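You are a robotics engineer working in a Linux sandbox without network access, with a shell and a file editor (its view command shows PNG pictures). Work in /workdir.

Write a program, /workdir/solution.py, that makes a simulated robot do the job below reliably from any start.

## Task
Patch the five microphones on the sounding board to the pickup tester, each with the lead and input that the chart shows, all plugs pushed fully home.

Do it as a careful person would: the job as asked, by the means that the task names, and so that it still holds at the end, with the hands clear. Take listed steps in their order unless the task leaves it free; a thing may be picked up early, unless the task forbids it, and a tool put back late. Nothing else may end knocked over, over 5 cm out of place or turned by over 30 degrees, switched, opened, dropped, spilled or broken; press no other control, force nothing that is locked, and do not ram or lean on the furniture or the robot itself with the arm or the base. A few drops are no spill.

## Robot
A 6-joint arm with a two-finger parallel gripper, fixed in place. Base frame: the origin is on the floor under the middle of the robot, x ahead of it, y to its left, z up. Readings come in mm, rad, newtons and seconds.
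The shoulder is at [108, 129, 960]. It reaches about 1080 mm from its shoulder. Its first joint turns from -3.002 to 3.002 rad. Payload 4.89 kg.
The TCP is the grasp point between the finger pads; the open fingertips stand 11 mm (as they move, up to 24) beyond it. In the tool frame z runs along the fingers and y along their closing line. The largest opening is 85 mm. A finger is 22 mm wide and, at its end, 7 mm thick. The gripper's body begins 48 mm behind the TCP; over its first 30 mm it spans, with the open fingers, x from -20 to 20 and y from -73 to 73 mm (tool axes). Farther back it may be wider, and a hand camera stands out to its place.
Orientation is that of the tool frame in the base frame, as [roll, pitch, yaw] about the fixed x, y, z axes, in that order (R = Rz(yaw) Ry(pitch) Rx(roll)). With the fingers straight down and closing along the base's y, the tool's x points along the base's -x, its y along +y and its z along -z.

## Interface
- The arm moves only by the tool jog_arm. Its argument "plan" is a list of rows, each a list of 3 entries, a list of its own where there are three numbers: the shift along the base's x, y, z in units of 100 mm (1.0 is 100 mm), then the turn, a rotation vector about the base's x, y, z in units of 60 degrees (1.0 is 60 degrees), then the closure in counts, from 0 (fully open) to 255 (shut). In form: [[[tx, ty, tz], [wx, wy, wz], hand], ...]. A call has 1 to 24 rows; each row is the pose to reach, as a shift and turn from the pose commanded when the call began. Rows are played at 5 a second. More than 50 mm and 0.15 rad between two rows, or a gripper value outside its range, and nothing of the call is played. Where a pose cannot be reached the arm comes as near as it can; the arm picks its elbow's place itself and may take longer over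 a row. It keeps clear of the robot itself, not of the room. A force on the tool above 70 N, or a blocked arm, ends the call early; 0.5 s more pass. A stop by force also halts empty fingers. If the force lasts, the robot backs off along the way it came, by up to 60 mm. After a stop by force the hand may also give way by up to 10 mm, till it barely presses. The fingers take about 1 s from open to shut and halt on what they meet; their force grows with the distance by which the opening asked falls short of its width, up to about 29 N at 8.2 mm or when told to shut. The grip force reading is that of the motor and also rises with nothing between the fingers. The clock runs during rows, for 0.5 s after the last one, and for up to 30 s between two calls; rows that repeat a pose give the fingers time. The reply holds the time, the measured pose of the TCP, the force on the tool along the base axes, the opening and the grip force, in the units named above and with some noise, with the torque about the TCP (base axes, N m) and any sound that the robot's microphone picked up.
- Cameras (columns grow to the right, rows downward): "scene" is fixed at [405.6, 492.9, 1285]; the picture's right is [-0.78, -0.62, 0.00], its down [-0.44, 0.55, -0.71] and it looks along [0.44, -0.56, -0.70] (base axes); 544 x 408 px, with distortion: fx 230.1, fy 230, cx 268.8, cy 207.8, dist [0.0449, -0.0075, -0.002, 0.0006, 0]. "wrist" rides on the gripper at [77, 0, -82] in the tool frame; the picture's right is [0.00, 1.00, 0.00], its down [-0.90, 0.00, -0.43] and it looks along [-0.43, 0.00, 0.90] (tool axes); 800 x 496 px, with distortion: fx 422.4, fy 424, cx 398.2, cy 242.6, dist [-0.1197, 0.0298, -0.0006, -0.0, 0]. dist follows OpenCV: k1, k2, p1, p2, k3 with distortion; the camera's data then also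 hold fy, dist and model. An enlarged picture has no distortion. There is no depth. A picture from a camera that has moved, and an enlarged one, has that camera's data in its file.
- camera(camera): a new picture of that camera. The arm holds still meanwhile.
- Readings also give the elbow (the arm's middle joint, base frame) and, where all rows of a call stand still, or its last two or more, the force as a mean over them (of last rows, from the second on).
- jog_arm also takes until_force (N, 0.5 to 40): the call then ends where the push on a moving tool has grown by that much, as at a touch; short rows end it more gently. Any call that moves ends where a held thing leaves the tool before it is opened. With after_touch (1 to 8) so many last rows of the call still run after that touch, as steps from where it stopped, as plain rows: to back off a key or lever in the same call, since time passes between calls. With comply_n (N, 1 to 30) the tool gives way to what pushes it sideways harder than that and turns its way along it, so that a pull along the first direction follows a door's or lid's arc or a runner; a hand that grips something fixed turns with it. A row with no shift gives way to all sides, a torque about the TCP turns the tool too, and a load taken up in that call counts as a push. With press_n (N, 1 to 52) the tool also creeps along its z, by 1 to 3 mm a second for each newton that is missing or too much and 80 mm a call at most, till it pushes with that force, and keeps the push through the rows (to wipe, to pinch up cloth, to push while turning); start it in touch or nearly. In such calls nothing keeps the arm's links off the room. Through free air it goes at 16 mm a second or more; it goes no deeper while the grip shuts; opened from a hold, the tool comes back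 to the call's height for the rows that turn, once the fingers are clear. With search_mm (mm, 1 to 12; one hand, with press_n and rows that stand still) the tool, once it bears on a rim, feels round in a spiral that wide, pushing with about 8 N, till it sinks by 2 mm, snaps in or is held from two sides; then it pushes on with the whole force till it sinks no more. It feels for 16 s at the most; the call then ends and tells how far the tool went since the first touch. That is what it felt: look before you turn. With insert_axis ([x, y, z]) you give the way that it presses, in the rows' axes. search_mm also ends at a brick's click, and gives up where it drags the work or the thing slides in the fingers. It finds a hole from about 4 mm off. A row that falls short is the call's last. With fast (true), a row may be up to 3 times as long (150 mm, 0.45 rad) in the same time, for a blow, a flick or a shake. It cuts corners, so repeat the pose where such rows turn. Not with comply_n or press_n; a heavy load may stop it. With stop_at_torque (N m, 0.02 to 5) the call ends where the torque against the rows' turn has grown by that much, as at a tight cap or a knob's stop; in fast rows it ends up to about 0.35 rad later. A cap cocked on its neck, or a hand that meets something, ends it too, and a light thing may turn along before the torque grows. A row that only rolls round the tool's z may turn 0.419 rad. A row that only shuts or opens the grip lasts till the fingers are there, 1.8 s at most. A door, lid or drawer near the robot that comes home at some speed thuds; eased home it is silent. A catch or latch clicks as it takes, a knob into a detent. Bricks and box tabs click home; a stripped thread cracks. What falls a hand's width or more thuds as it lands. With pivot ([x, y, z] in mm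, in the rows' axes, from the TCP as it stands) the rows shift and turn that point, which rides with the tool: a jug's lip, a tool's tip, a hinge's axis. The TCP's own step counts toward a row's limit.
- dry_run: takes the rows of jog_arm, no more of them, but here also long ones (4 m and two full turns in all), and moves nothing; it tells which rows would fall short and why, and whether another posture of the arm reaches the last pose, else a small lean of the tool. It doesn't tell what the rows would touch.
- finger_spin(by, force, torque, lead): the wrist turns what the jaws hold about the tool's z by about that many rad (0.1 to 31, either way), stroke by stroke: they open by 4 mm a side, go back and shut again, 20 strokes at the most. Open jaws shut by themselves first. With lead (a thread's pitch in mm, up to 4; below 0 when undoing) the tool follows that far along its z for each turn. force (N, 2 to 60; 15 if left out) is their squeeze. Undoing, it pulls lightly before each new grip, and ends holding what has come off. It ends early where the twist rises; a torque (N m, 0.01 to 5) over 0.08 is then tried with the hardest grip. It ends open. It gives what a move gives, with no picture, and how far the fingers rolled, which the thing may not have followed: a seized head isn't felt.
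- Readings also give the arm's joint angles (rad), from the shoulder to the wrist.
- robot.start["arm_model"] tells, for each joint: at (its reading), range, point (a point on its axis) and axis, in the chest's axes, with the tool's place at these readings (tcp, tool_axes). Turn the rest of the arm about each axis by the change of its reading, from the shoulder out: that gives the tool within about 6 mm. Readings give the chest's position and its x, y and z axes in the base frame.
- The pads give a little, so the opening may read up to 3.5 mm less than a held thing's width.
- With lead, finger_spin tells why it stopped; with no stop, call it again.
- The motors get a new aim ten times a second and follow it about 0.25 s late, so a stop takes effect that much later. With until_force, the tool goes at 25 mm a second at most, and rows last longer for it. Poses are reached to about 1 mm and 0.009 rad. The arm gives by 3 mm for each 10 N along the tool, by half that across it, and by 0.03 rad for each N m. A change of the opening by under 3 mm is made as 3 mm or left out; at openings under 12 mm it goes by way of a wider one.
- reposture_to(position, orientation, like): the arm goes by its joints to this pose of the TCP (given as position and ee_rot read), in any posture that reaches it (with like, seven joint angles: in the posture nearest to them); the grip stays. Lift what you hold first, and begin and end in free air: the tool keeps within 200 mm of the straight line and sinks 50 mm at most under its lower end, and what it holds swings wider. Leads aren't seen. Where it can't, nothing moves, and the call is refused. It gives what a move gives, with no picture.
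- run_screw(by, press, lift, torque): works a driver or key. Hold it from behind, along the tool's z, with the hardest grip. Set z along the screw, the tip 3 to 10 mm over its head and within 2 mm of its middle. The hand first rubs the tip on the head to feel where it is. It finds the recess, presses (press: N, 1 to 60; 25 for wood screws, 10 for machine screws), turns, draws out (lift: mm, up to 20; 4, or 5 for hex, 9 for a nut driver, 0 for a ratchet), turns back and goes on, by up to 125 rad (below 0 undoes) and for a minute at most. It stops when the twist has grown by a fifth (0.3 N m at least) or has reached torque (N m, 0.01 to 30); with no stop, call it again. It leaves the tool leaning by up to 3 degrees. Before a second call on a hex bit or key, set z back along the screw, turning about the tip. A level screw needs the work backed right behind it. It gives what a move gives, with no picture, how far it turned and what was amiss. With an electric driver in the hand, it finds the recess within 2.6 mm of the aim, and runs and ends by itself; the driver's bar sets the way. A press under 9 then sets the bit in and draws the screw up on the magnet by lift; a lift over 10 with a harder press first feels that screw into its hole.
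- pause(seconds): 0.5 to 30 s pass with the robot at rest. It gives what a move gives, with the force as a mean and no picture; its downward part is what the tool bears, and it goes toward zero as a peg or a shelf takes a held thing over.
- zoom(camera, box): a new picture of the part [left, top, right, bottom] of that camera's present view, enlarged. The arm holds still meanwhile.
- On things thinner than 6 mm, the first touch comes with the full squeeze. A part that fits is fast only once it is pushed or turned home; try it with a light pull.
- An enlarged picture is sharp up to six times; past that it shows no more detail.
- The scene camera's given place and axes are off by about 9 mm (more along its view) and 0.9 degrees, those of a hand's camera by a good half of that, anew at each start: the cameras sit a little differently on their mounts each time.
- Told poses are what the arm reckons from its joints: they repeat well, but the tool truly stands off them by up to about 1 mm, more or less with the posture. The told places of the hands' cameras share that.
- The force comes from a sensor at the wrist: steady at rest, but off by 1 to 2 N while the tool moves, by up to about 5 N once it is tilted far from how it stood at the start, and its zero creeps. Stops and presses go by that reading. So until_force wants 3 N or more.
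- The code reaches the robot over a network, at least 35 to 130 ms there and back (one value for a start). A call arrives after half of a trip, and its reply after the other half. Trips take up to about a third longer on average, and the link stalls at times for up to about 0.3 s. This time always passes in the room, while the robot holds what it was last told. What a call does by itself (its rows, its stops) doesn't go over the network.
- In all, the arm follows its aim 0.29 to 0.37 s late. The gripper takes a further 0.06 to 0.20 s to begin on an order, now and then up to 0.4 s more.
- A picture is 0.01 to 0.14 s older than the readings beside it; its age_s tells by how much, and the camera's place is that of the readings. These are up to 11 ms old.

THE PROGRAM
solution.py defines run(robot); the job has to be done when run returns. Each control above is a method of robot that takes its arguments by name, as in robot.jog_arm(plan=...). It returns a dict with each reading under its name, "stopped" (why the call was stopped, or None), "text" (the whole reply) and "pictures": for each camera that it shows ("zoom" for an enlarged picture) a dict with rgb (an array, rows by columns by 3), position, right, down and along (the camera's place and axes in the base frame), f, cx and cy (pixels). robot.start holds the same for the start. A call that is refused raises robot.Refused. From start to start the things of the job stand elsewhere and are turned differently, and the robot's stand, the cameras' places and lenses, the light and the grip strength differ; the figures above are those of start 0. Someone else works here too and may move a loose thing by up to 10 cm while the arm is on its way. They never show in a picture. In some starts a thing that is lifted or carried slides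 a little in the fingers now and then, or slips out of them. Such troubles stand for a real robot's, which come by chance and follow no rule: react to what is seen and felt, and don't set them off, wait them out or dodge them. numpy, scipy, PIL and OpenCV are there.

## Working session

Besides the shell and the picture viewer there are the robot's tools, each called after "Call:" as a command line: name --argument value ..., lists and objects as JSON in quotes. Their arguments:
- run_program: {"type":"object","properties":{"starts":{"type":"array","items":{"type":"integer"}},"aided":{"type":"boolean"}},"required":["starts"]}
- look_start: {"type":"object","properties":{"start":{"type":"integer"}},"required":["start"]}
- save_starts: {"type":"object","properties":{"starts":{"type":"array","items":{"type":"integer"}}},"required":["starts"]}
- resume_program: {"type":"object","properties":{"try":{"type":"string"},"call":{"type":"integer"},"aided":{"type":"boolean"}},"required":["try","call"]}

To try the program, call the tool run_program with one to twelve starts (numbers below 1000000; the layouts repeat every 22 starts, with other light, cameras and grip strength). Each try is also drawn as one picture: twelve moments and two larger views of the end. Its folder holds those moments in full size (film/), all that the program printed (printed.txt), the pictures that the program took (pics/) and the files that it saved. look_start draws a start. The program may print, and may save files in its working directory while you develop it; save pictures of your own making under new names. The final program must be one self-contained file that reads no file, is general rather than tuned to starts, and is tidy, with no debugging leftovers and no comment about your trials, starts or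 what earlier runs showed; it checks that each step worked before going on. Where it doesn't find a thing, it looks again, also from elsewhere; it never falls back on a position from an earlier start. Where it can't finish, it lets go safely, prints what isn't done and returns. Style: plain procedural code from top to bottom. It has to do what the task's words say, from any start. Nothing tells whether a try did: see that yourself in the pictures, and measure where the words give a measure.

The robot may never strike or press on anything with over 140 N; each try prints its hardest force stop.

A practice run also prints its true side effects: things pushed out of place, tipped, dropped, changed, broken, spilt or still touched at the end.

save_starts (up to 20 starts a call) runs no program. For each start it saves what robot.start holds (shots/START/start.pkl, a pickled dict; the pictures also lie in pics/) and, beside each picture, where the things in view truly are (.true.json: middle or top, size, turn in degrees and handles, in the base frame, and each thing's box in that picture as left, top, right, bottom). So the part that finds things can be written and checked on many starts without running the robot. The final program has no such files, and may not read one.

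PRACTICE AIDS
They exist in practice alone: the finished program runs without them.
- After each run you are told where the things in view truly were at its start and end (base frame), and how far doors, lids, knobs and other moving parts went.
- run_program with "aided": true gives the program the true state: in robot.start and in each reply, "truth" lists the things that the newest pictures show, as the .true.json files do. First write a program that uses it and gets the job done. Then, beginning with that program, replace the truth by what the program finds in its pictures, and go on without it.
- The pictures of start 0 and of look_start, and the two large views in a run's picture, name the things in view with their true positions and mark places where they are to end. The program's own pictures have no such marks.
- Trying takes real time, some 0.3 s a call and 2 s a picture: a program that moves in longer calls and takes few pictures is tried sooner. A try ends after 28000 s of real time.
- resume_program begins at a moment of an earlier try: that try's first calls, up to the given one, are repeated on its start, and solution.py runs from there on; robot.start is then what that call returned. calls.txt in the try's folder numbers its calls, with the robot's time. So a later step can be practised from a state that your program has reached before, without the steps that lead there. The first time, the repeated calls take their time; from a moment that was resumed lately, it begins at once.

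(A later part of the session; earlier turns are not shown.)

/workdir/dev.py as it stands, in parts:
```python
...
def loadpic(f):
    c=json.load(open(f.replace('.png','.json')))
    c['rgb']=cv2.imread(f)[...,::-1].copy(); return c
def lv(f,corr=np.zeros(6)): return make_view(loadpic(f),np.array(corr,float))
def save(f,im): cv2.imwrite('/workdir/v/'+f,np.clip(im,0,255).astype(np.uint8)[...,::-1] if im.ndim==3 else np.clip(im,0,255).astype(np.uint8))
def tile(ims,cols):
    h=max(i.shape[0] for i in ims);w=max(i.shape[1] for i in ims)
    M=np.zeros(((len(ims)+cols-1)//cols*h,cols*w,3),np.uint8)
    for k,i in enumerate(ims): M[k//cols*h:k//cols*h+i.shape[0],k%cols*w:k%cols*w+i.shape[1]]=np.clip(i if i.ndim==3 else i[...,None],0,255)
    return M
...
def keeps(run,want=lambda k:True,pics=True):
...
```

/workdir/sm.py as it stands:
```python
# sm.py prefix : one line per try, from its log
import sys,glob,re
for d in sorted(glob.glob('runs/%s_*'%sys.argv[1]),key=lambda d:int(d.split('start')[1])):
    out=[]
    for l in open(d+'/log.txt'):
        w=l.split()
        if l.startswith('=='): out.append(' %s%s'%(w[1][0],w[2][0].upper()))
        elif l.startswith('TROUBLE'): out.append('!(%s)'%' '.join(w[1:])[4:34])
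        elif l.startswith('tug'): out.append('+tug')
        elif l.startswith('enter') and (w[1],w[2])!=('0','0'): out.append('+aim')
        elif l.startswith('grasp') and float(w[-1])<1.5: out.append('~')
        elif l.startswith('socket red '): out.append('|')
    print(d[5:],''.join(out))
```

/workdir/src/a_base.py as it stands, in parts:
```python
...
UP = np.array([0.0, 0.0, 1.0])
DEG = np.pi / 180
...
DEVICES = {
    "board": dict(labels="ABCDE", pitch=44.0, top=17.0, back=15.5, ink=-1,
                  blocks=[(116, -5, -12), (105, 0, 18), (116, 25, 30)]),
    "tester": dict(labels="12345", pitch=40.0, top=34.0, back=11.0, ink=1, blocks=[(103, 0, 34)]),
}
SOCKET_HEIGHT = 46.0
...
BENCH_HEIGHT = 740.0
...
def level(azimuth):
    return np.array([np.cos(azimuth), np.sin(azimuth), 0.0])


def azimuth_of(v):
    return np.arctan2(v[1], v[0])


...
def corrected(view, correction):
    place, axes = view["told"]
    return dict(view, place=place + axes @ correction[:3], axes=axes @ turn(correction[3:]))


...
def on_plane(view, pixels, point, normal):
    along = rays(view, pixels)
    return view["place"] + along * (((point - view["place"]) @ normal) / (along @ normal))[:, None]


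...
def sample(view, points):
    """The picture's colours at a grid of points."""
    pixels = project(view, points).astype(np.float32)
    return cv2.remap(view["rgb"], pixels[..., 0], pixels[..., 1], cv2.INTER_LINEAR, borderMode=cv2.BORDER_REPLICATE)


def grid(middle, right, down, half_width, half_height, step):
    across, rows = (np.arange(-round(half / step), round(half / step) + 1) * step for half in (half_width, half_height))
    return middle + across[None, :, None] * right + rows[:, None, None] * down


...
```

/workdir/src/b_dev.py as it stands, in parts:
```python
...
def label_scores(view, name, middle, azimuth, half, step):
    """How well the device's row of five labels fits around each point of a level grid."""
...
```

Call:
run_program --starts '[212,213,214,215,216,217,218,219,220,221,227,232]'

```text
start 212: the program ran to its end; ended at 853 s after 399 calls; force stops 0; side effects: none; picture: runs/034_start212/film.png
truly, at the start (base frame, mm): red patch lead middle [654.0, 466.0, 743.0]; red jack plug middle [489.0, 296.0, 747.0], turned -49.0 degrees; red jack plug middle [820.0, 634.0, 747.0], turned -48.0 degrees; white patch lead middle [659.0, 352.0, 743.0]; white jack plug middle [500.0, 177.0, 747.0], turned -47.0 degrees; white jack plug middle [820.0, 526.0, 747.0], turned -46.0 degrees; green patch lead middle [613.0, 537.0, 744.0]; green jack plug middle [451.0, 365.0, 747.0], turned -44.0 degrees; green jack plug middle [766.0, 717.0, 747.0], turned 137.0 degrees; yellow patch lead middle [673.0, 433.0, 743.0]; yellow jack plug middle [508.0, 263.0, 747.0], turned -48.0 degrees; yellow jack plug middle [838.0, 602.0, 747.0], turned -48.0 degrees; blue patch lead middle [605.0, 541.0, 743.0]; blue jack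 plug middle [430.0, 394.0, 747.0], turned -36.0 degrees; blue jack plug middle [793.0, 681.0, 747.0], turned -49.0 degrees
truly, at the end (base frame, mm): red patch lead middle [544.0, 426.0, 761.0]; red jack plug middle [364.0, 375.0, 786.0], turned 46.0 degrees; red jack plug middle [589.0, 599.0, 786.0], turned 43.0 degrees; white patch lead middle [540.0, 474.0, 781.0]; white jack plug middle [395.0, 406.0, 786.0], turned 49.0 degrees; white jack plug middle [560.0, 571.0, 786.0], turned 45.0 degrees; green patch lead middle [603.0, 510.0, 765.0]; green jack plug middle [426.0, 437.0, 786.0], turned -134.0 degrees; green jack plug middle [673.0, 684.0, 786.0], turned -135.0 degrees; yellow patch lead middle [619.0, 462.0, 764.0]; yellow jack plug middle [457.0, 468.0, 786.0], turned -142.0 degrees; yellow jack plug middle [617.0, 628.0, 786.0], turned 46.0 degrees; blue patch lead middle [614.0, 486.0, 765.0]; blue jack plug middle [488.0, 499.0, 786.0], turned 45.0 degrees; blue jack plug middle [645.0, 656.0, 786.0], turned 44.0 degrees; patch chart middle [430.0, 750.0, 873.0], turned 43.0 degrees
sockets seen in 7 pictures, misfit 0.11 mm
green lead is in the board
green lead is in the tester
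trying again: the plug does not lie straight in the fingers
blue lead is in the tester
trying again: the fingers did not get the plug
trying again: the fingers did not get the cord
trying again: the arm was stopped: stopped in row 2: the held thing left the tool; the commanded pose is now the measured one
blue lead is in the board
red lead is in the board
red lead is in the tester
yellow lead is in the board
yellow lead is in the tester
white lead is in the board
trying again: the plug does not show where it was
white lead is in the tester
all five microphones are patched

start 213: the program ran to its end; ended at 740 s after 338 calls; force stops 0; side effects: none; picture: runs/034_start213/film.png
truly, at the start (base frame, mm): red patch lead middle [584.0, 470.0, 743.0]; red jack plug middle [417.0, 302.0, 747.0], turned -49.0 degrees; red jack plug middle [752.0, 636.0, 747.0], turned -49.0 degrees; white patch lead middle [656.0, 407.0, 743.0]; white jack plug middle [489.0, 239.0, 747.0], turned -49.0 degrees; white jack plug middle [824.0, 573.0, 747.0], turned -49.0 degrees; green patch lead middle [545.0, 533.0, 743.0]; green jack plug middle [379.0, 364.0, 747.0], turned -49.0 degrees; green jack plug middle [712.0, 700.0, 747.0], turned -48.0 degrees; yellow patch lead middle [623.0, 453.0, 743.0]; yellow jack plug middle [461.0, 280.0, 747.0], turned -47.0 degrees; yellow jack plug middle [785.0, 625.0, 747.0], turned -47.0 degrees; blue patch lead middle [558.0, 496.0, 743.0]; blue jack plug middle [391.0, 328.0, 747.0], turned -49.0 degrees; blue jack plug middle [726.0, 662.0, 747.0], turned -49.0 degrees
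truly, at the end (base frame, mm): red patch lead middle [513.0, 464.0, 773.0]; red jack plug middle [328.0, 410.0, 786.0], turned 46.0 degrees; red jack plug middle [553.0, 635.0, 786.0], turned 36.0 degrees; white patch lead middle [526.0, 441.0, 767.0]; white jack plug middle [359.0, 441.0, 786.0], turned -137.0 degrees; white jack plug middle [525.0, 606.0, 786.0], turned 53.0 degrees; green patch lead middle [569.0, 542.0, 768.0]; green jack plug middle [391.0, 472.0, 786.0], turned 47.0 degrees; green jack plug middle [638.0, 720.0, 786.0], turned -134.0 degrees; yellow patch lead middle [585.0, 499.0, 764.0]; yellow jack plug middle [422.0, 503.0, 786.0], turned 47.0 degrees; yellow jack plug middle [582.0, 663.0, 786.0], turned 45.0 degrees; blue patch lead middle [615.0, 529.0, 762.0]; blue jack plug middle [453.0, 534.0, 786.0], turned 46.0 degrees; blue jack plug middle [610.0, 691.0, 786.0], turned 39.0 degrees; piezo ring middle [784.0, 821.0, 747.0], turned 45.0 degrees
sockets seen in 7 pictures, misfit 0.08 mm
green lead is in the tester
green lead is in the board
blue lead is in the tester
blue lead is in the board
red lead is in the tester
red lead is in the board
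yellow lead is in the board
yellow lead is in the tester
white lead is in the board
white lead is in the tester
all five microphones are patched

start 214: the program ran to its end; ended at 773 s after 360 calls; force stops 0; side effects: none; picture: runs/034_start214/film.png
truly, at the start (base frame, mm): red patch lead middle [619.0, 364.0, 743.0]; red jack plug middle [453.0, 196.0, 747.0], turned -49.0 degrees; white patch lead middle [693.0, 313.0, 743.0]; white jack plug middle [532.0, 140.0, 747.0], turned -47.0 degrees; white jack plug middle [856.0, 484.0, 747.0], turned -47.0 degrees; green patch lead middle [572.0, 436.0, 743.0]; green jack plug middle [410.0, 267.0, 747.0], turned 126.0 degrees; yellow patch lead middle [637.0, 323.0, 743.0]; yellow jack plug middle [478.0, 149.0, 747.0], turned -47.0 degrees; yellow jack plug middle [799.0, 496.0, 747.0], turned -46.0 degrees; blue patch lead middle [605.0, 442.0, 745.0]; blue jack plug middle [403.0, 323.0, 747.0], turned -53.0 degrees
truly, at the end (base frame, mm): red patch lead middle [543.0, 354.0, 762.0]; red jack plug middle [364.0, 304.0, 786.0], turned -140.0 degrees; red jack plug middle [589.0, 529.0, 786.0], turned 45.0 degrees; white patch lead middle [561.0, 335.0, 764.0]; white jack plug middle [395.0, 335.0, 786.0], turned 67.0 degrees; white jack plug middle [560.0, 500.0, 786.0], turned 44.0 degrees; green patch lead middle [605.0, 435.0, 770.0]; green jack plug middle [426.0, 366.0, 786.0], turned 45.0 degrees; green jack plug middle [673.0, 613.0, 786.0], turned 46.0 degrees; yellow patch lead middle [621.0, 393.0, 763.0]; yellow jack plug middle [457.0, 397.0, 786.0], turned 45.0 degrees; yellow jack plug middle [617.0, 557.0, 786.0], turned 45.0 degrees; blue patch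 lead middle [623.0, 426.0, 771.0]; blue jack plug middle [488.0, 428.0, 786.0], turned 45.0 degrees; blue jack plug middle [645.0, 585.0, 786.0], turned -135.0 degrees; piezo ring middle [819.0, 715.0, 747.0], turned 45.0 degrees
sockets seen in 7 pictures, misfit 0.16 mm
blue lead is in the tester
trying again: the plug does not show where it was
trying again: the plug does not show where it was
trying again: the plug does not show where it was
blue lead is in the board
green lead is in the tester
green lead is in the board
red lead is in the board
red lead is in the tester
yellow lead is in the tester
yellow lead is in the board
white lead is in the board
white lead is in the tester
all five microphones are patched

start 215: the program ran to its end; ended at 739 s after 336 calls; force stops 0; side effects: none; picture: runs/034_start215/film.png
truly, at the start (base frame, mm): red patch lead middle [616.0, 366.0, 743.0]; red jack plug middle [451.0, 197.0, 747.0], turned -49.0 degrees; red jack plug middle [783.0, 533.0, 747.0], turned -48.0 degrees; white patch lead middle [730.0, 353.0, 743.0]; white jack plug middle [564.0, 185.0, 747.0], turned -49.0 degrees; white jack plug middle [898.0, 520.0, 747.0], turned -49.0 degrees; green patch lead middle [541.0, 448.0, 743.0]; green jack plug middle [379.0, 277.0, 747.0], turned -48.0 degrees; yellow patch lead middle [649.0, 296.0, 743.0]; yellow jack plug middle [491.0, 120.0, 747.0], turned -46.0 degrees; yellow jack plug middle [808.0, 471.0, 747.0], turned -46.0 degrees; blue patch lead middle [593.0, 390.0, 743.0]; blue jack plug middle [427.0, 222.0, 747.0], turned -49.0 degrees; blue jack plug middle [761.0, 556.0, 747.0], turned -49.0 degrees; patch chart middle [301.0, 590.0, 873.0], turned 44.0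 degrees
truly, at the end (base frame, mm): red patch lead middle [548.0, 358.0, 766.0]; red jack plug middle [364.0, 304.0, 786.0], turned -134.0 degrees; red jack plug middle [589.0, 529.0, 786.0], turned -135.0 degrees; white patch lead middle [560.0, 335.0, 764.0]; white jack plug middle [395.0, 335.0, 786.0], turned 50.0 degrees; white jack plug middle [560.0, 500.0, 786.0], turned 46.0 degrees; green patch lead middle [603.0, 435.0, 768.0]; green jack plug middle [426.0, 366.0, 786.0], turned -136.0 degrees; green jack plug middle [673.0, 613.0, 786.0], turned 43.0 degrees; yellow patch lead middle [621.0, 394.0, 763.0]; yellow jack plug middle [457.0, 397.0, 786.0], turned 45.0 degrees; yellow jack plug middle [617.0, 557.0, 786.0], turned 43.0 degrees; blue patch lead middle [624.0, 425.0, 769.0]; blue jack plug middle [488.0, 428.0, 786.0], turned 45.0 degrees; blue jack plug middle [645.0, 585.0, 786.0], turned 42.0 degrees; piezo ring middle [820.0, 715.0, 747.0], turned 45.0 degrees
sockets seen in 7 pictures, misfit 0.14 mm
green lead is in the board
green lead is in the tester
blue lead is in the tester
blue lead is in the board
red lead is in the board
red lead is in the tester
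yellow lead is in the tester
yellow lead is in the board
white lead is in the board
white lead is in the tester
all five microphones are patched

start 216: the program ran to its end; ended at 761 s after 355 calls; force stops 0; side effects: none; picture: runs/034_start216/film.png
truly, at the start (base frame, mm): red patch lead middle [580.0, 324.0, 743.0]; red jack plug middle [418.0, 151.0, 747.0], turned -47.0 degrees; red jack plug middle [743.0, 495.0, 747.0], turned -47.0 degrees; white patch lead middle [705.0, 318.0, 743.0]; white jack plug middle [538.0, 153.0, 747.0], turned -52.0 degrees; white jack plug middle [862.0, 491.0, 747.0], turned -48.0 degrees; green patch lead middle [522.0, 379.0, 743.0]; green jack plug middle [348.0, 218.0, 747.0], turned -52.0 degrees; green jack plug middle [697.0, 537.0, 747.0], turned -51.0 degrees; yellow patch lead middle [627.0, 259.0, 744.0]; yellow jack plug middle [451.0, 100.0, 747.0], turned 128.0 degrees; yellow jack plug middle [814.0, 403.0, 747.0], turned -50.0 degrees; blue patch lead middle [486.0, 398.0, 743.0]; blue jack plug middle [311.0, 239.0, 747.0], turned -52.0 degrees; blue jack plug middle [662.0, 557.0, 747.0], turned -51.0 degrees; patch chart middle [355.0, 646.0, 873.0], turned 55.0 degrees
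truly, at the end (base frame, mm): red patch lead middle [509.0, 320.0, 761.0]; red jack plug middle [328.0, 268.0, 786.0], turned -152.0 degrees; red jack plug middle [553.0, 493.0, 786.0], turned 42.0 degrees; white patch lead middle [515.0, 291.0, 769.0]; white jack plug middle [360.0, 299.0, 786.0], turned 44.0 degrees; white jack plug middle [525.0, 465.0, 786.0], turned 45.0 degrees; green patch lead middle [572.0, 398.0, 767.0]; green jack plug middle [391.0, 331.0, 786.0], turned 46.0 degrees; green jack plug middle [638.0, 578.0, 786.0], turned 44.0 degrees; yellow patch lead middle [563.0, 349.0, 764.0]; yellow jack plug middle [422.0, 362.0, 786.0], turned 45.0 degrees; yellow jack plug middle [582.0, 521.0, 786.0], turned 45.0 degrees; blue patch lead middle [615.0, 404.0, 762.0]; blue jack plug middle [453.0, 393.0, 786.0], turned 45.0 degrees; blue jack plug middle [610.0, 550.0, 786.0], turned -134.0 degrees; piezo ring middle [784.0, 680.0, 747.0], turned 45.0 degrees
sockets seen in 6 pictures, misfit 0.08 mm
blue lead is in the tester
trying again: the fingers did not get the plug
blue lead is in the board
green lead is in the board
trying again: the arm was stopped: stopped in row 2: the held thing left the tool; the commanded pose is now the measured one
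green lead is in the tester
yellow lead is in the tester
yellow lead is in the board
white lead is in the board
white lead is in the tester
red lead is in the board
red lead is in the tester
all five microphones are patched

start 217: the program ran to its end; ended at 776 s after 381 calls; force stops 0; side effects: none; picture: runs/034_start217/film.png
truly, at the start (base frame, mm): red patch lead middle [670.0, 410.0, 743.0]; red jack plug middle [503.0, 243.0, 747.0], turned -49.0 degrees; red jack plug middle [838.0, 576.0, 747.0], turned -49.0 degrees; white patch lead middle [688.0, 328.0, 743.0]; white jack plug middle [521.0, 161.0, 747.0], turned -50.0 degrees; white jack plug middle [857.0, 493.0, 747.0], turned -49.0 degrees; green patch lead middle [592.0, 469.0, 743.0]; green jack plug middle [417.0, 310.0, 747.0], turned -52.0 degrees; green jack plug middle [769.0, 627.0, 747.0], turned -52.0 degrees; yellow patch lead middle [698.0, 387.0, 743.0]; yellow jack plug middle [528.0, 222.0, 747.0], turned -50.0 degrees; yellow jack plug middle [869.0, 550.0, 747.0], turned -50.0 degrees; blue patch lead middle [613.0, 422.0, 743.0]; blue jack plug middle [439.0, 262.0, 747.0], turned -52.0 degrees; blue jack plug middle [787.0, 581.0, 747.0], turned -51.0 degrees
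truly, at the end (base frame, mm): red patch lead middle [578.0, 385.0, 764.0]; red jack plug middle [399.0, 339.0, 786.0], turned 51.0 degrees; red jack plug middle [624.0, 564.0, 786.0], turned 44.0 degrees; white patch lead middle [596.0, 370.0, 763.0]; white jack plug middle [430.0, 370.0, 786.0], turned 48.0 degrees; white jack plug middle [596.0, 536.0, 786.0], turned 46.0 degrees; green patch lead middle [634.0, 474.0, 763.0]; green jack plug middle [461.0, 401.0, 786.0], turned 46.0 degrees; green jack plug middle [709.0, 649.0, 786.0], turned -139.0 degrees; yellow patch lead middle [655.0, 428.0, 762.0]; yellow jack plug middle [493.0, 432.0, 786.0], turned 82.0 degrees; yellow jack plug middle [652.0, 592.0, 786.0], turned 45.0 degrees; blue patch lead middle [689.0, 501.0, 764.0]; blue jack plug middle [524.0, 464.0, 786.0], turned 45.0 degrees; blue jack plug middle [681.0, 620.0, 786.0], turned 32.0 degrees; piezo ring middle [855.0, 750.0, 747.0], turned 45.0 degrees
sockets seen in 7 pictures, misfit 0.13 mm
green lead is in the tester
green lead is in the board
blue lead is in the tester
blue lead is in the board
red lead is in the board
red lead is in the tester
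yellow lead is in the board
trying again: the arm was stopped: stopped in row 6: the held thing left the tool; the commanded pose is now the measured one
trying again: the fingers did not get the plug
trying again: the fingers did not get the plug
trying again: the fingers did not get the cord
trying again: the fingers did not get the plug
yellow lead is in the tester
white lead is in the board
white lead is in the tester
all five microphones are patched

start 218: the program ran to its end; ended at 577 s after 284 calls; force stops 0; side effects: none; picture: runs/034_start218/film.png
truly, at the start (base frame, mm): red patch lead middle [612.0, 423.0, 743.0]; red jack plug middle [449.0, 252.0, 747.0], turned -48.0 degrees; white patch lead middle [664.0, 362.0, 743.0]; white jack plug middle [489.0, 202.0, 747.0], turned -52.0 degrees; green patch lead middle [581.0, 518.0, 743.0]; green jack plug middle [409.0, 356.0, 747.0], turned -51.0 degrees; yellow patch lead middle [638.0, 399.0, 743.0]; yellow jack plug middle [472.0, 231.0, 747.0], turned -49.0 degrees; blue patch lead middle [591.0, 462.0, 743.0]; blue jack plug middle [423.0, 295.0, 747.0], turned -50.0 degrees; patch chart middle [328.0, 709.0, 873.0], turned 48.0 degrees
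truly, at the end (base frame, mm): red patch lead middle [543.0, 424.0, 762.0]; red jack plug middle [589.0, 599.0, 786.0], turned 45.0 degrees; white patch lead middle [561.0, 405.0, 764.0]; white jack plug middle [395.0, 406.0, 786.0], turned -138.0 degrees; white jack plug middle [561.0, 571.0, 786.0], turned 45.0 degrees; green patch lead middle [606.0, 506.0, 770.0]; green jack plug middle [426.0, 437.0, 786.0], turned 46.0 degrees; green jack plug middle [673.0, 684.0, 786.0], turned -134.0 degrees; yellow patch lead middle [619.0, 463.0, 762.0]; yellow jack plug middle [457.0, 468.0, 786.0], turned -143.0 degrees; yellow jack plug middle [617.0, 628.0, 786.0], turned -114.0 degrees; blue patch lead middle [616.0, 488.0, 766.0]; blue jack plug middle [488.0, 499.0, 786.0], turned 45.0 degrees; blue jack plug middle [645.0, 656.0, 786.0], turned 29.0 degrees; piezo ring middle [820.0, 786.0, 747.0], turned 45.0 degrees; red scrap tray middle [763.0, 863.0, 752.0], turned 45.0 degrees
sockets seen in 7 pictures, misfit 0.09 mm
green lead is in the tester
green lead is in the board
blue lead is in the tester
blue lead is in the board
red lead is in the board
red lead is in the tester
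yellow lead is in the tester
yellow lead is in the board
white lead is in the board
white lead is in the tester
all five microphones are patched

start 219: the program ran to its end; ended at 1254 s after 562 calls; force stops 0; side effects: none; picture: runs/034_start219/film.png
truly, at the start (base frame, mm): red patch lead middle [674.0, 341.0, 743.0]; red jack plug middle [507.0, 174.0, 747.0], turned -49.0 degrees; red jack plug middle [842.0, 507.0, 747.0], turned -49.0 degrees; white patch lead middle [806.0, 366.0, 743.0]; white jack plug middle [647.0, 192.0, 747.0], turned -39.0 degrees; white jack plug middle [979.0, 526.0, 747.0], turned -51.0 degrees; green patch lead middle [601.0, 439.0, 743.0]; green jack plug middle [435.0, 270.0, 747.0], turned -49.0 degrees; green jack plug middle [769.0, 606.0, 747.0], turned -49.0 degrees; yellow patch lead middle [724.0, 315.0, 743.0]; yellow jack plug middle [566.0, 139.0, 747.0], turned -46.0 degrees; yellow jack plug middle [883.0, 490.0, 747.0], turned -46.0 degrees; blue patch lead middle [670.0, 397.0, 743.0]; blue jack plug middle [502.0, 230.0, 747.0], turned -50.0 degrees; blue jack plug middle [839.0, 563.0, 747.0], turned -49.0 degrees; patch chart middle [391.0, 657.0, 873.0], turned 43.0 degrees
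truly, at the end (base frame, mm): red patch lead middle [612.0, 350.0, 763.0]; red jack plug middle [434.0, 304.0, 786.0], turned -138.0 degrees; red jack plug middle [659.0, 529.0, 786.0], turned 45.0 degrees; white patch lead middle [631.0, 334.0, 766.0]; white jack plug middle [466.0, 335.0, 786.0], turned 49.0 degrees; white jack plug middle [631.0, 500.0, 786.0], turned 45.0 degrees; green patch lead middle [674.0, 441.0, 759.0]; green jack plug middle [497.0, 366.0, 786.0], turned -136.0 degrees; green jack plug middle [744.0, 613.0, 786.0], turned -135.0 degrees; yellow patch lead middle [691.0, 393.0, 764.0]; yellow jack plug middle [528.0, 397.0, 786.0], turned 60.0 degrees; yellow jack plug middle [688.0, 557.0, 786.0], turned 50.0 degrees; blue patch lead middle [710.0, 416.0, 764.0]; blue jack plug middle [559.0, 428.0, 786.0], turned 45.0 degrees; blue jack plug middle [716.0, 585.0, 786.0], turned 44.0 degrees; piezo ring middle [890.0, 715.0, 747.0], turned 45.0 degrees
sockets seen in 7 pictures, misfit 0.11 mm
green lead is in the board
green lead is in the tester
blue lead is in the tester
trying again: the fingers did not get the cord
trying again: the fingers did not get the cord
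trying again: the fingers did not get the cord
trying again: the fingers did not get the cord
blue lead is in the board
red lead is in the board
trying again: the plug does not show where it was
trying again: the plug does not show where it was
trying again: the plug does not show where it was
red lead is in the tester
yellow lead is in the tester
yellow lead is in the board
white lead is in the board
white lead is in the tester
all five microphones are patched

start 220: the program ran to its end; ended at 673 s after 325 calls; force stops 0; side effects: none; picture: runs/034_start220/film.png
truly, at the start (base frame, mm): red patch lead middle [667.0, 339.0, 743.0]; red jack plug middle [500.0, 171.0, 747.0], turned -49.0 degrees; red jack plug middle [835.0, 505.0, 747.0], turned -49.0 degrees; white patch lead middle [699.0, 254.0, 743.0]; white jack plug middle [539.0, 80.0, 747.0], turned -47.0 degrees; white jack plug middle [860.0, 427.0, 747.0], turned -47.0 degrees; green patch lead middle [562.0, 383.0, 743.0]; green jack plug middle [388.0, 222.0, 747.0], turned -52.0 degrees; green jack plug middle [736.0, 542.0, 747.0], turned -51.0 degrees; yellow patch lead middle [744.0, 358.0, 743.0]; yellow jack plug middle [585.0, 183.0, 747.0], turned -47.0 degrees; blue patch lead middle [633.0, 358.0, 743.0]; blue jack plug middle [461.0, 194.0, 747.0], turned -51.0 degrees; blue jack plug middle [805.0, 519.0, 747.0], turned -50.0 degrees; patch chart middle [387.0, 581.0, 873.0], turned 64.0 degrees
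truly, at the end (base frame, mm): red patch lead middle [579.0, 313.0, 768.0]; red jack plug middle [399.0, 268.0, 786.0], turned 98.0 degrees; red jack plug middle [624.0, 493.0, 786.0], turned 45.0 degrees; white patch lead middle [595.0, 299.0, 764.0]; white jack plug middle [430.0, 299.0, 786.0], turned -145.0 degrees; white jack plug middle [596.0, 465.0, 786.0], turned 45.0 degrees; green patch lead middle [639.0, 401.0, 768.0]; green jack plug middle [461.0, 331.0, 786.0], turned 57.0 degrees; green jack plug middle [709.0, 578.0, 786.0], turned -129.0 degrees; yellow patch lead middle [655.0, 358.0, 763.0]; yellow jack plug middle [492.0, 362.0, 786.0], turned -141.0 degrees; yellow jack plug middle [652.0, 522.0, 786.0], turned 45.0 degrees; blue patch lead middle [688.0, 394.0, 759.0]; blue jack plug middle [524.0, 393.0, 786.0], turned 45.0 degrees; blue jack plug middle [680.0, 550.0, 786.0], turned 42.0 degrees; piezo ring middle [855.0, 680.0, 747.0], turned 45.0 degrees
sockets seen in 7 pictures, misfit 0.13 mm
green lead is in the tester
trying again: the fingers did not get the plug
green lead is in the board
blue lead is in the tester
blue lead is in the board
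red lead is in the board
red lead is in the tester
yellow lead is in the board
yellow lead is in the tester
white lead is in the board
white lead is in the tester
all five microphones are patched

start 221: the program ran to its end; ended at 673 s after 323 calls; force stops 0; side effects: none; picture: runs/034_start221/film.png
truly, at the start (base frame, mm): red patch lead middle [699.0, 366.0, 743.0]; red jack plug middle [532.0, 199.0, 747.0], turned -49.0 degrees; red jack plug middle [867.0, 533.0, 747.0], turned -49.0 degrees; white patch lead middle [736.0, 277.0, 743.0]; white jack plug middle [571.0, 107.0, 747.0], turned -49.0 degrees; white jack plug middle [902.0, 445.0, 747.0], turned -48.0 degrees; green patch lead middle [597.0, 412.0, 743.0]; green jack plug middle [428.0, 247.0, 747.0], turned -50.0 degrees; green jack plug middle [767.0, 576.0, 747.0], turned -50.0 degrees; yellow patch lead middle [704.0, 315.0, 743.0]; yellow jack plug middle [531.0, 154.0, 747.0], turned -51.0 degrees; yellow jack plug middle [878.0, 475.0, 747.0], turned -51.0 degrees; blue patch lead middle [667.0, 398.0, 743.0]; blue jack plug middle [504.0, 226.0, 747.0], turned -48.0 degrees; blue jack plug middle [831.0, 568.0, 747.0], turned -48.0 degrees
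truly, at the end (base frame, mm): red patch lead middle [614.0, 348.0, 769.0]; red jack plug middle [435.0, 304.0, 786.0], turned -160.0 degrees; red jack plug middle [659.0, 529.0, 786.0], turned 45.0 degrees; white patch lead middle [631.0, 334.0, 765.0]; white jack plug middle [466.0, 335.0, 786.0], turned -139.0 degrees; white jack plug middle [631.0, 500.0, 786.0], turned 43.0 degrees; green patch lead middle [675.0, 436.0, 769.0]; green jack plug middle [497.0, 366.0, 786.0], turned 50.0 degrees; green jack plug middle [744.0, 613.0, 786.0], turned -134.0 degrees; yellow patch lead middle [692.0, 393.0, 764.0]; yellow jack plug middle [528.0, 397.0, 786.0], turned 42.0 degrees; yellow jack plug middle [688.0, 557.0, 786.0], turned 47.0 degrees; blue patch lead middle [721.0, 423.0, 761.0]; blue jack plug middle [559.0, 428.0, 786.0], turned 47.0 degrees; blue jack plug middle [716.0, 585.0, 786.0], turned 30.0 degrees; piezo ring middle [890.0, 715.0, 747.0], turned 45.0 degrees
sockets seen in 7 pictures, misfit 0.15 mm
green lead is in the tester
green lead is in the board
blue lead is in the tester
blue lead is in the board
red lead is in the board
the red plug stands 11.7 mm out of the tester
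red lead is in the tester
yellow lead is in the tester
yellow lead is in the board
white lead is in the board
white lead is in the tester
all five microphones are patched

start 227: the program ran to its end; ended at 59 s after 31 calls; force stops 0; side effects: none; picture: runs/034_start227/film.png
truly, at the start (base frame, mm): red patch lead middle [608.0, 280.0, 743.0]; red jack plug middle [438.0, 115.0, 747.0], turned -50.0 degrees; red jack plug middle [779.0, 443.0, 747.0], turned -50.0 degrees; white patch lead middle [662.0, 215.0, 743.0]; white jack plug middle [494.0, 62.0, 747.0], turned -33.0 degrees; white jack plug middle [833.0, 372.0, 747.0], turned -39.0 degrees; green patch lead middle [541.0, 388.0, 743.0]; green jack plug middle [367.0, 227.0, 747.0], turned -52.0 degrees; green jack plug middle [716.0, 547.0, 747.0], turned -51.0 degrees; yellow patch lead middle [721.0, 294.0, 744.0]; yellow jack plug middle [582.0, 106.0, 747.0], turned 152.0 degrees; yellow jack plug middle [886.0, 462.0, 747.0], turned -40.0 degrees; blue patch lead middle [583.0, 313.0, 743.0]; blue jack plug middle [420.0, 142.0, 747.0], turned -48.0 degrees; blue jack plug middle [747.0, 483.0, 747.0], turned -47.0 degrees; patch chart middle [292.0, 543.0, 873.0], turned 50.0 degrees
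truly, at the end (base frame, mm): red patch lead middle [608.0, 280.0, 743.0]; red jack plug middle [438.0, 115.0, 747.0], turned -50.0 degrees; red jack plug middle [779.0, 443.0, 747.0], turned -50.0 degrees; white patch lead middle [662.0, 215.0, 743.0]; white jack plug middle [494.0, 62.0, 747.0], turned -33.0 degrees; white jack plug middle [833.0, 372.0, 747.0], turned -39.0 degrees; green patch lead middle [541.0, 388.0, 743.0]; green jack plug middle [367.0, 227.0, 747.0], turned -52.0 degrees; yellow patch lead middle [721.0, 294.0, 744.0]; yellow jack plug middle [582.0, 106.0, 747.0], turned 152.0 degrees; yellow jack plug middle [886.0, 462.0, 747.0], turned -40.0 degrees; blue patch lead middle [583.0, 313.0, 743.0]; blue jack plug middle [420.0, 142.0, 747.0], turned -48.0 degrees; blue jack plug middle [747.0, 483.0, 747.0], turned -47.0 degrees
cannot go on: the sounding board and the tester were not both found
not done: red lead to the board, red lead to the tester, yellow lead to the board, yellow lead to the tester, green lead to the board, green lead to the tester, blue lead to the board, blue lead to the tester, white lead to the board, white lead to the tester

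start 232: the program ran to its end; ended at 671 s after 337 calls; force stops 0; side effects: none; picture: runs/034_start232/film.png
truly, at the start (base frame, mm): red patch lead middle [775.0, 382.0, 743.0]; red jack plug middle [609.0, 214.0, 747.0], turned -49.0 degrees; white patch lead middle [773.0, 271.0, 743.0]; white jack plug middle [608.0, 102.0, 747.0], turned -49.0 degrees; green patch lead middle [684.0, 438.0, 743.0]; green jack plug middle [534.0, 255.0, 747.0], turned -44.0 degrees; yellow patch lead middle [728.0, 286.0, 743.0]; yellow jack plug middle [559.0, 120.0, 747.0], turned -50.0 degrees; yellow jack plug middle [899.0, 449.0, 747.0], turned -50.0 degrees; blue patch lead middle [685.0, 348.0, 743.0]; blue jack plug middle [522.0, 177.0, 747.0], turned -48.0 degrees
truly, at the end (base frame, mm): red patch lead middle [642.0, 312.0, 762.0]; red jack plug middle [470.0, 268.0, 786.0], turned -169.0 degrees; red jack plug middle [695.0, 493.0, 786.0], turned 46.0 degrees; white patch lead middle [667.0, 300.0, 763.0]; white jack plug middle [501.0, 300.0, 786.0], turned -146.0 degrees; white jack plug middle [667.0, 465.0, 786.0], turned 46.0 degrees; green patch lead middle [711.0, 398.0, 770.0]; green jack plug middle [532.0, 331.0, 786.0], turned -146.0 degrees; green jack plug middle [779.0, 578.0, 786.0], turned 44.0 degrees; yellow patch lead middle [728.0, 359.0, 763.0]; yellow jack plug middle [563.0, 362.0, 786.0], turned 46.0 degrees; yellow jack plug middle [723.0, 522.0, 786.0], turned 42.0 degrees; blue patch lead middle [757.0, 388.0, 762.0]; blue jack plug middle [594.0, 393.0, 786.0], turned 47.0 degrees; blue jack plug middle [751.0, 550.0, 786.0], turned -135.0 degrees; patch chart middle [485.0, 593.0, 873.0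], turned 49.0 degrees
sockets seen in 7 pictures, misfit 0.06 mm
green lead is in the board
green lead is in the tester
blue lead is in the tester
blue lead is in the board
red lead is in the board
trying again: the plug has not stayed in its socket
red lead is in the tester
yellow lead is in the tester
yellow lead is in the board
white lead is in the board
white lead is in the tester
all five microphones are patched
```

```bash
cd /workdir; python3 sm.py 034; ls runs/034_start227/pics; cat > t40.py <<'EOF'
from dev import *
import sys
fs=sorted(glob.glob('runs/034_start227/pics/*wrist.png'))
ims=[cv2.resize(loadpic(f)['rgb'],None,fx=0.6,fy=0.6,interpolation=cv2.INTER_AREA) for f in fs]
save('a.png',tile(ims,3)); print(fs)
EOF
python3 t40.py
```

```text
034_start212  gB gT bB!(plug does not lie straight in ) bT~ bB bB+tug bB!(fingers did not get the plug) bB bB+tug!(fingers did not get the cord) bB!(arm was stopped: stopped in ro) bB rB rT yB yT wB wT!(plug does not show where it wa) wT||
034_start213  gT gB bT bB bB+tug bB rB rT rB rB+tug rB yB yT wB wT||
034_start214  bT bB|| bB+tug bB!(plug does not show where it wa) bB!(plug does not show where it wa) bB!(plug does not show where it wa) bB+tug bB gT gB rB rT yT yB wB wT||
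034_start215  gT gB gT gT+tug gT bT bB bB+tug bB rB rT yT yB wB wT||
034_start216  bT bB bB+tug bB!(fingers did not get the plug) bB gB gT!(arm was stopped: stopped in ro) gT yT yB wB wT rB rT rT+tug rT||
034_start217  gT gB bT bB bB+tug bB rB rT yB yT!(arm was stopped: stopped in ro) yT!(fingers did not get the plug) yT!(fingers did not get the plug) yT+tug!(fingers did not get the cord) yT!(fingers did not get the plug) yT wB wT||
034_start218  gT gB bT bB rB rT yT yB wB wT||
034_start219  gT gB gT gT+tug gT bT bB bB+tug!(fingers did not get the cord) bB bB+tug!(fingers did not get the cord) bB bB+tug bB bB+tug!(fingers did not get the cord) bB bB+tug bB bB+tug!(fingers did not get the cord) bB bB+tug bB rB rT!(plug does not show where it wa) rT!(plug does not show where it wa) rT!(plug does not show where it wa) rT+tug rT|| rT+tug rT|| rT+tug rT yT yB wB wT||
034_start220  gT gB!(fingers did not get the plug) gB bT bB bB+tug bB rB rT yB yT wB wT||
034_start221  gT gB bT bB bB+tug bB rB rT| yT yB wB wT||
034_start227 
034_start232  gB gT bT bB rB rT rT+tug rT~|!(plug has not stayed in its soc) rT yT yB~ wB wT||
000_scene.json
000_scene.png
000_wrist.json
000_wrist.png
005_wrist.json
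005_wrist.png
010_wrist.json
010_wrist.png
015_wrist.json
015_wrist.png
020_wrist.json
020_wrist.png
025_wrist.json
025_wrist.png
031_wrist.json
031_wrist.png
036_wrist.json
036_wrist.png
['runs/034_start227/pics/000_wrist.png', 'runs/034_start227/pics/005_wrist.png', 'runs/034_start227/pics/010_wrist.png', 'runs/034_start227/pics/015_wrist.png', 'runs/034_start227/pics/020_wrist.png', 'runs/034_start227/pics/025_wrist.png', 'runs/034_start227/pics/031_wrist.png', 'runs/034_start227/pics/036_wrist.png']
```

View /workdir/v/a.png

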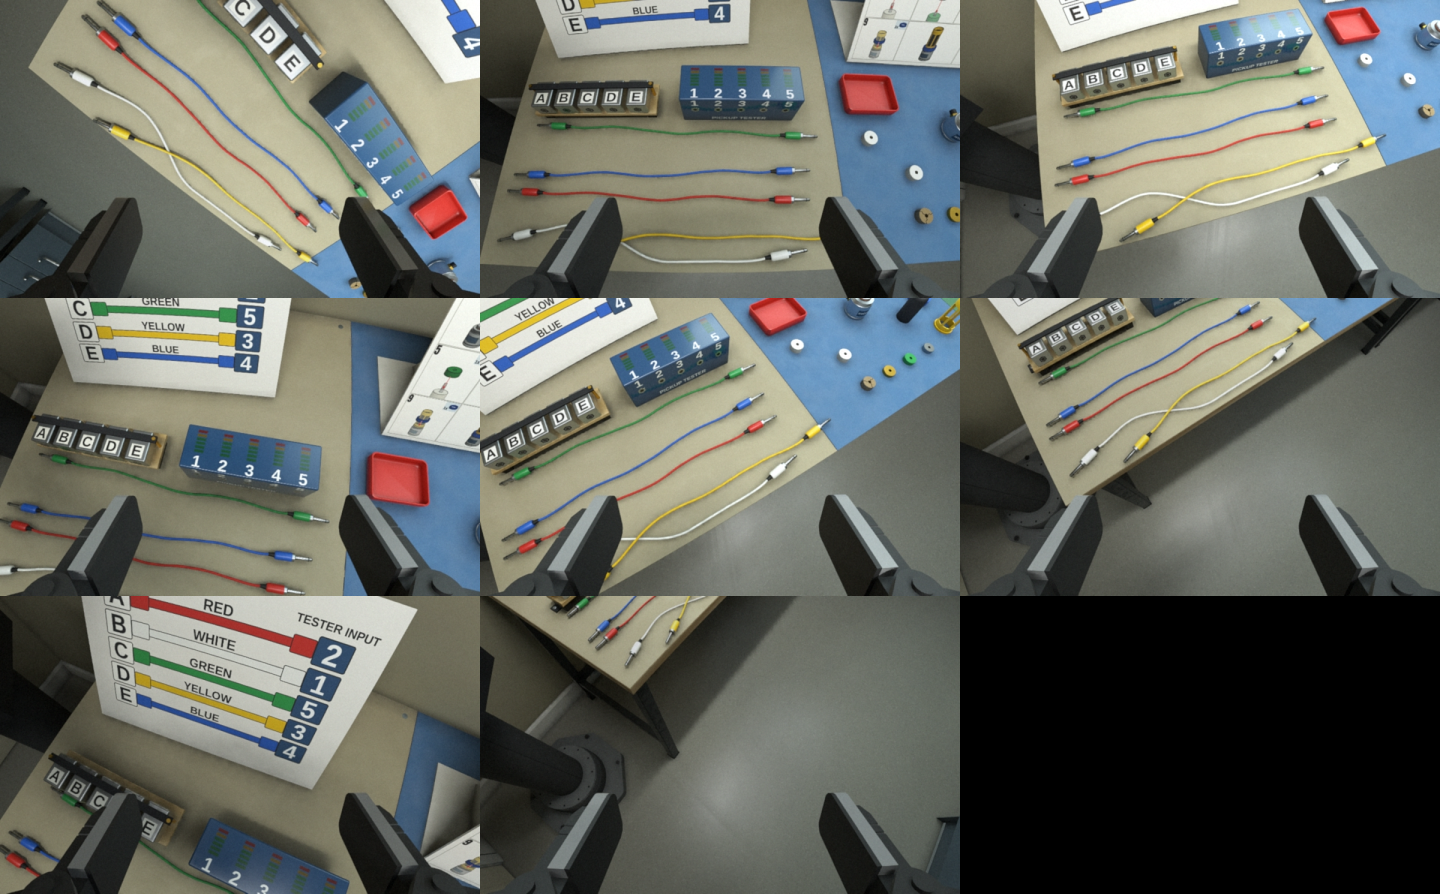

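```bash
cd /workdir && cat > t41.py <<'EOF'
from dev import *
import sys
def fd(view,name,middle):
    device = DEVICES[name]
    rise = (SOCKET_HEIGHT + device["top"]) * UP
    def best(around, azimuths, half, step):
        found = []
        for azimuth in azimuths:
            score, points = label_scores(view, name, around, azimuth, half, step)
            found.append((score.max(), azimuth, points.reshape(-1, 3)[score.argmax()]))
        return max(found, key=lambda entry: entry[0])
    sight = azimuth_of(view["axes"][:, 2])
    s0, azimuth, point = best(middle + rise, sight + np.arange(-60, 61, 2) * DEG, 300, 2.0)
    score, azimuth, point = best(point, azimuth + np.arange(-2, 2.1, 0.5) * DEG, 8, 1.0)
    return s0,score,azimuth/DEG,point
if __name__=='__main__':
  fs=sorted(glob.glob('runs/034_start227/pics/*wrist.png'))[1:]
  ims=[]
  for f in fs[:5]:
    v=lv(f); t=on_plane(v,[v['centre']],BENCH_HEIGHT*UP,UP)[0]
    for n in DEVICES:
        r=fd(v,n,t); print(f[-13:],n,'%.2f %.2f %.1f'%r[:3],r[3])
        inw=level(r[2]*DEG); ims.append(sample(v,grid(r[3],np.cross(inw,UP),-inw,120,25,0.4)))
  save('a.png',tile(ims,2))
EOF
python3 t41.py
```

```text
005_wrist.png board 0.41 0.41 134.4 [538.94 500.06 803.  ]
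005_wrist.png tester 0.66 0.71 134.4 [597.63 500.1  820.  ]
010_wrist.png board 0.44 0.43 134.8 [397.34 311.73 803.  ]
010_wrist.png tester 0.78 0.78 134.8 [598.18 505.43 820.  ]
015_wrist.png board 0.40 0.42 135.1 [550.45 485.   803.  ]
015_wrist.png tester 0.65 0.69 135.1 [601.16 496.18 820.  ]
020_wrist.png board 0.36 0.34 135.5 [508.29 386.8  803.  ]
020_wrist.png tester 0.63 0.66 134.5 [593.56 504.9  820.  ]
025_wrist.png board 0.48 0.44 134.4 [416.92 295.4  803.  ]
025_wrist.png tester 0.40 0.43 137.4 [478.56 332.35 820.  ]
```

View /workdir/v/a.png

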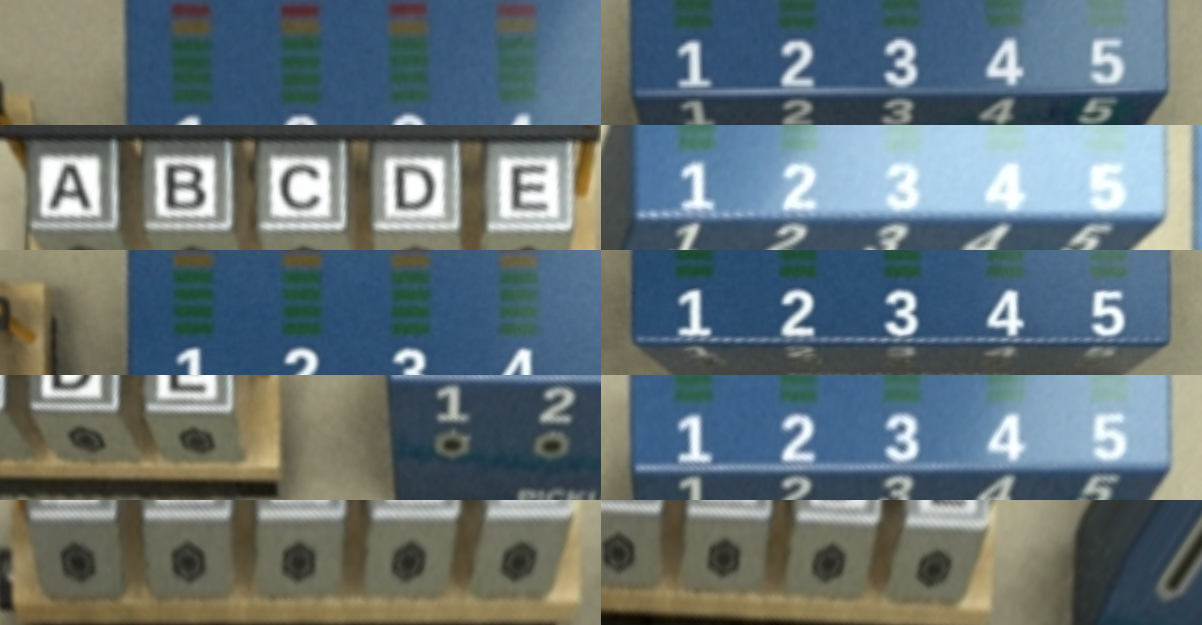

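```bash
cd /workdir && cat > t42.py <<'EOF'
from t41 import *
out=[]
for d in sorted(glob.glob('runs/03[24]_start*')+glob.glob('runs/027_start*')):
    fs=sorted(glob.glob(d+'/pics/*wrist.png'))
    v=lv(fs[1]); t=on_plane(v,[v['centre']],BENCH_HEIGHT*UP,UP)[0]
    K=keeps(d,lambda k:k['poses'] is not None,False)
    s=''
    if K:
        k=K[0]
        for n in DEVICES:
            p=k['poses'][n]; dev=DEVICES[n]; c=p[:3]+dev['top']*UP+dev['back']*level(p[3])
            a=label_scores(v,n,c,p[3],20,1.0)[0].max(); b=label_scores(corrected(v,k['correction']),n,c,p[3],20,1.0)[0].max()
            s+=' %s %.2f corrected %.2f'%(n,a,b)
        s+=' corr %s %s'%(k['correction'][:3].round(0),(k['correction'][3:]/DEG).round(1))
    print(d[5:],s,'f',v['focal'].round(0))
EOF
python3 t42.py
```

```text
027_start119  board 0.94 corrected 0.94 tester 0.95 corrected 0.95 corr [1. 0. 0.] [-0.2 -0.1 -0.1] f [422. 424.]
027_start122  board 0.66 corrected 0.95 tester 0.81 corrected 0.96 corr [ 1. -2. -8.] [ 0.  -0.1  0.1] f [422. 424.]
027_start132  board 0.91 corrected 0.92 tester 0.90 corrected 0.89 corr [-0.  2.  1.] [ 0.1  0.2 -0.2] f [422. 424.]
027_start133  board 0.69 corrected 0.94 tester 0.75 corrected 0.93 corr [ 0.  1. -8.] [0.3 0.2 0.3] f [422. 424.]
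027_start135  board 0.88 corrected 0.93 tester 0.92 corrected 0.95 corr [-1. -1. -0.] [-0.1  0.6 -0.1] f [422. 424.]
027_start136  board 0.88 corrected 0.96 tester 0.93 corrected 0.95 corr [-1. -1.  4.] [ 0.  -0.  -0.2] f [422. 424.]
027_start137  board 0.85 corrected 0.93 tester 0.90 corrected 0.94 corr [-1. -0.  5.] [0.2 0.3 0.5] f [422. 424.]
027_start138  board 0.90 corrected 0.94 tester 0.82 corrected 0.82 corr [ 2.  3. -2.] [-0.   0.3 -0.3] f [422. 424.]
027_start142  board 0.93 corrected 0.92 tester 0.94 corrected 0.93 corr [-0. -0.  4.] [0.1 0.3 0.3] f [422. 424.]
027_start146  board 0.66 corrected 0.92 tester 0.86 corrected 0.95 corr [ 1.  1. -5.] [ 0.5 -0.3 -0.4] f [422. 424.]
027_start148  board 0.93 corrected 0.93 tester 0.93 corrected 0.94 corr [ 0. -5.  4.] [ 0.4  0.4 -0. ] f [422. 424.]
027_start151  board 0.77 corrected 0.92 tester 0.76 corrected 0.83 corr [1. 1. 8.] [ 0.  -0.   0.1] f [422. 424.]
032_start200  board 0.81 corrected 0.92 tester 0.72 corrected 0.96 corr [ 1.  2. -9.] [-0.6  0.8 -0.4] f [422. 424.]
032_start201  board 0.90 corrected 0.92 tester 0.68 corrected 0.70 corr [ 4. -0.  2.] [-0.4 -0.3 -0.2] f [422. 424.]
032_start202  board 0.91 corrected 0.93 tester 0.80 corrected 0.82 corr [-2.  4. -4.] [-0.3  0.5 -0.2] f [422. 424.]
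032_start203  board 0.92 corrected 0.96 tester 0.95 corrected 0.95 corr [ 1.  1. -3.] [-0.3 -0.   0.2] f [422. 424.]
032_start204  board 0.86 corrected 0.92 tester 0.64 corrected 0.65 corr [ 0. -0.  4.] [-0.1  0.4  0.1] f [422. 424.]
032_start205  board 0.94 corrected 0.96 tester 0.87 corrected 0.86 corr [-2.  0. -2.] [-0.1  0.1 -0.2] f [422. 424.]
032_start206  board 0.91 corrected 0.93 tester 0.93 corrected 0.95 corr [ 4.  1. -1.] [ 0.1  0.3 -0.1] f [422. 424.]
032_start207  board 0.73 corrected 0.92 tester 0.75 corrected 0.78 corr [ 6. -5.  9.] [0.  0.5 0.3] f [422. 424.]
032_start208  board 0.89 corrected 0.94 tester 0.81 corrected 0.87 corr [-2.  4.  3.] [ 0.4 -0.1  0.6] f [422. 424.]
032_start209  board 0.61 corrected 0.92 tester 0.75 corrected 0.91 corr [-0. -1.  8.] [-0.6 -0.  -0.4] f [422. 424.]
032_start210  board 0.68 corrected 0.93 tester 0.75 corrected 0.85 corr [-2. -1. -9.] [-0.3 -0.2  0.3] f [422. 424.]
032_start211  board 0.75 corrected 0.93 tester 0.84 corrected 0.95 corr [-2.  1.  5.] [-0.6  0.1 -0.3] f [422. 424.]
034_start212  board 0.90 corrected 0.94 tester 0.82 corrected 0.80 corr [ 3. -4. -2.] [-0.2  0.1 -0.2] f [422. 424.]
034_start213  board 0.89 corrected 0.91 tester 0.88 corrected 0.88 corr [ 0. -2.  2.] [-0.2 -0.  -0.1] f [422. 424.]
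034_start214  board 0.90 corrected 0.97 tester 0.96 corrected 0.96 corr [ 2. -2.  1.] [ 0.1 -0.5  0.1] f [422. 424.]
034_start215  board 0.86 corrected 0.91 tester 0.68 corrected 0.68 corr [ 2.  3. -7.] [0.1 0.3 0.1] f [422. 424.]
034_start216  board 0.81 corrected 0.93 tester 0.65 corrected 0.85 corr [ 1. -2. 13.] [-0.1 -0.6  0.2] f [422. 424.]
034_start217  board 0.81 corrected 0.94 tester 0.85 corrected 0.85 corr [4. 1. 4.] [-0.2  0.5 -0. ] f [422. 424.]
034_start218  board 0.86 corrected 0.96 tester 0.62 corrected 0.63 corr [-3.  0.  4.] [-0.3 -0.2  0.1] f [422. 424.]
034_start219  board 0.68 corrected 0.95 tester 0.48 corrected 0.48 corr [-3. -3. -7.] [-0.6  0.1  0.9] f [422. 424.]
034_start220  board 0.79 corrected 0.93 tester 0.83 corrected 0.86 corr [ 1. -2.  3.] [-0.3  0.6  0.2] f [422. 424.]
034_start221  board 0.80 corrected 0.96 tester 0.91 corrected 0.96 corr [ 0. -1.  6.] [ 0.2  0.1 -0.3] f [422. 424.]
034_start227  f [422. 424.]
034_start232  board 0.79 corrected 0.96 tester 0.81 corrected 0.87 corr [-2.  2. -8.] [-0.4 -0.1 -0.5] f [422. 424.]
```

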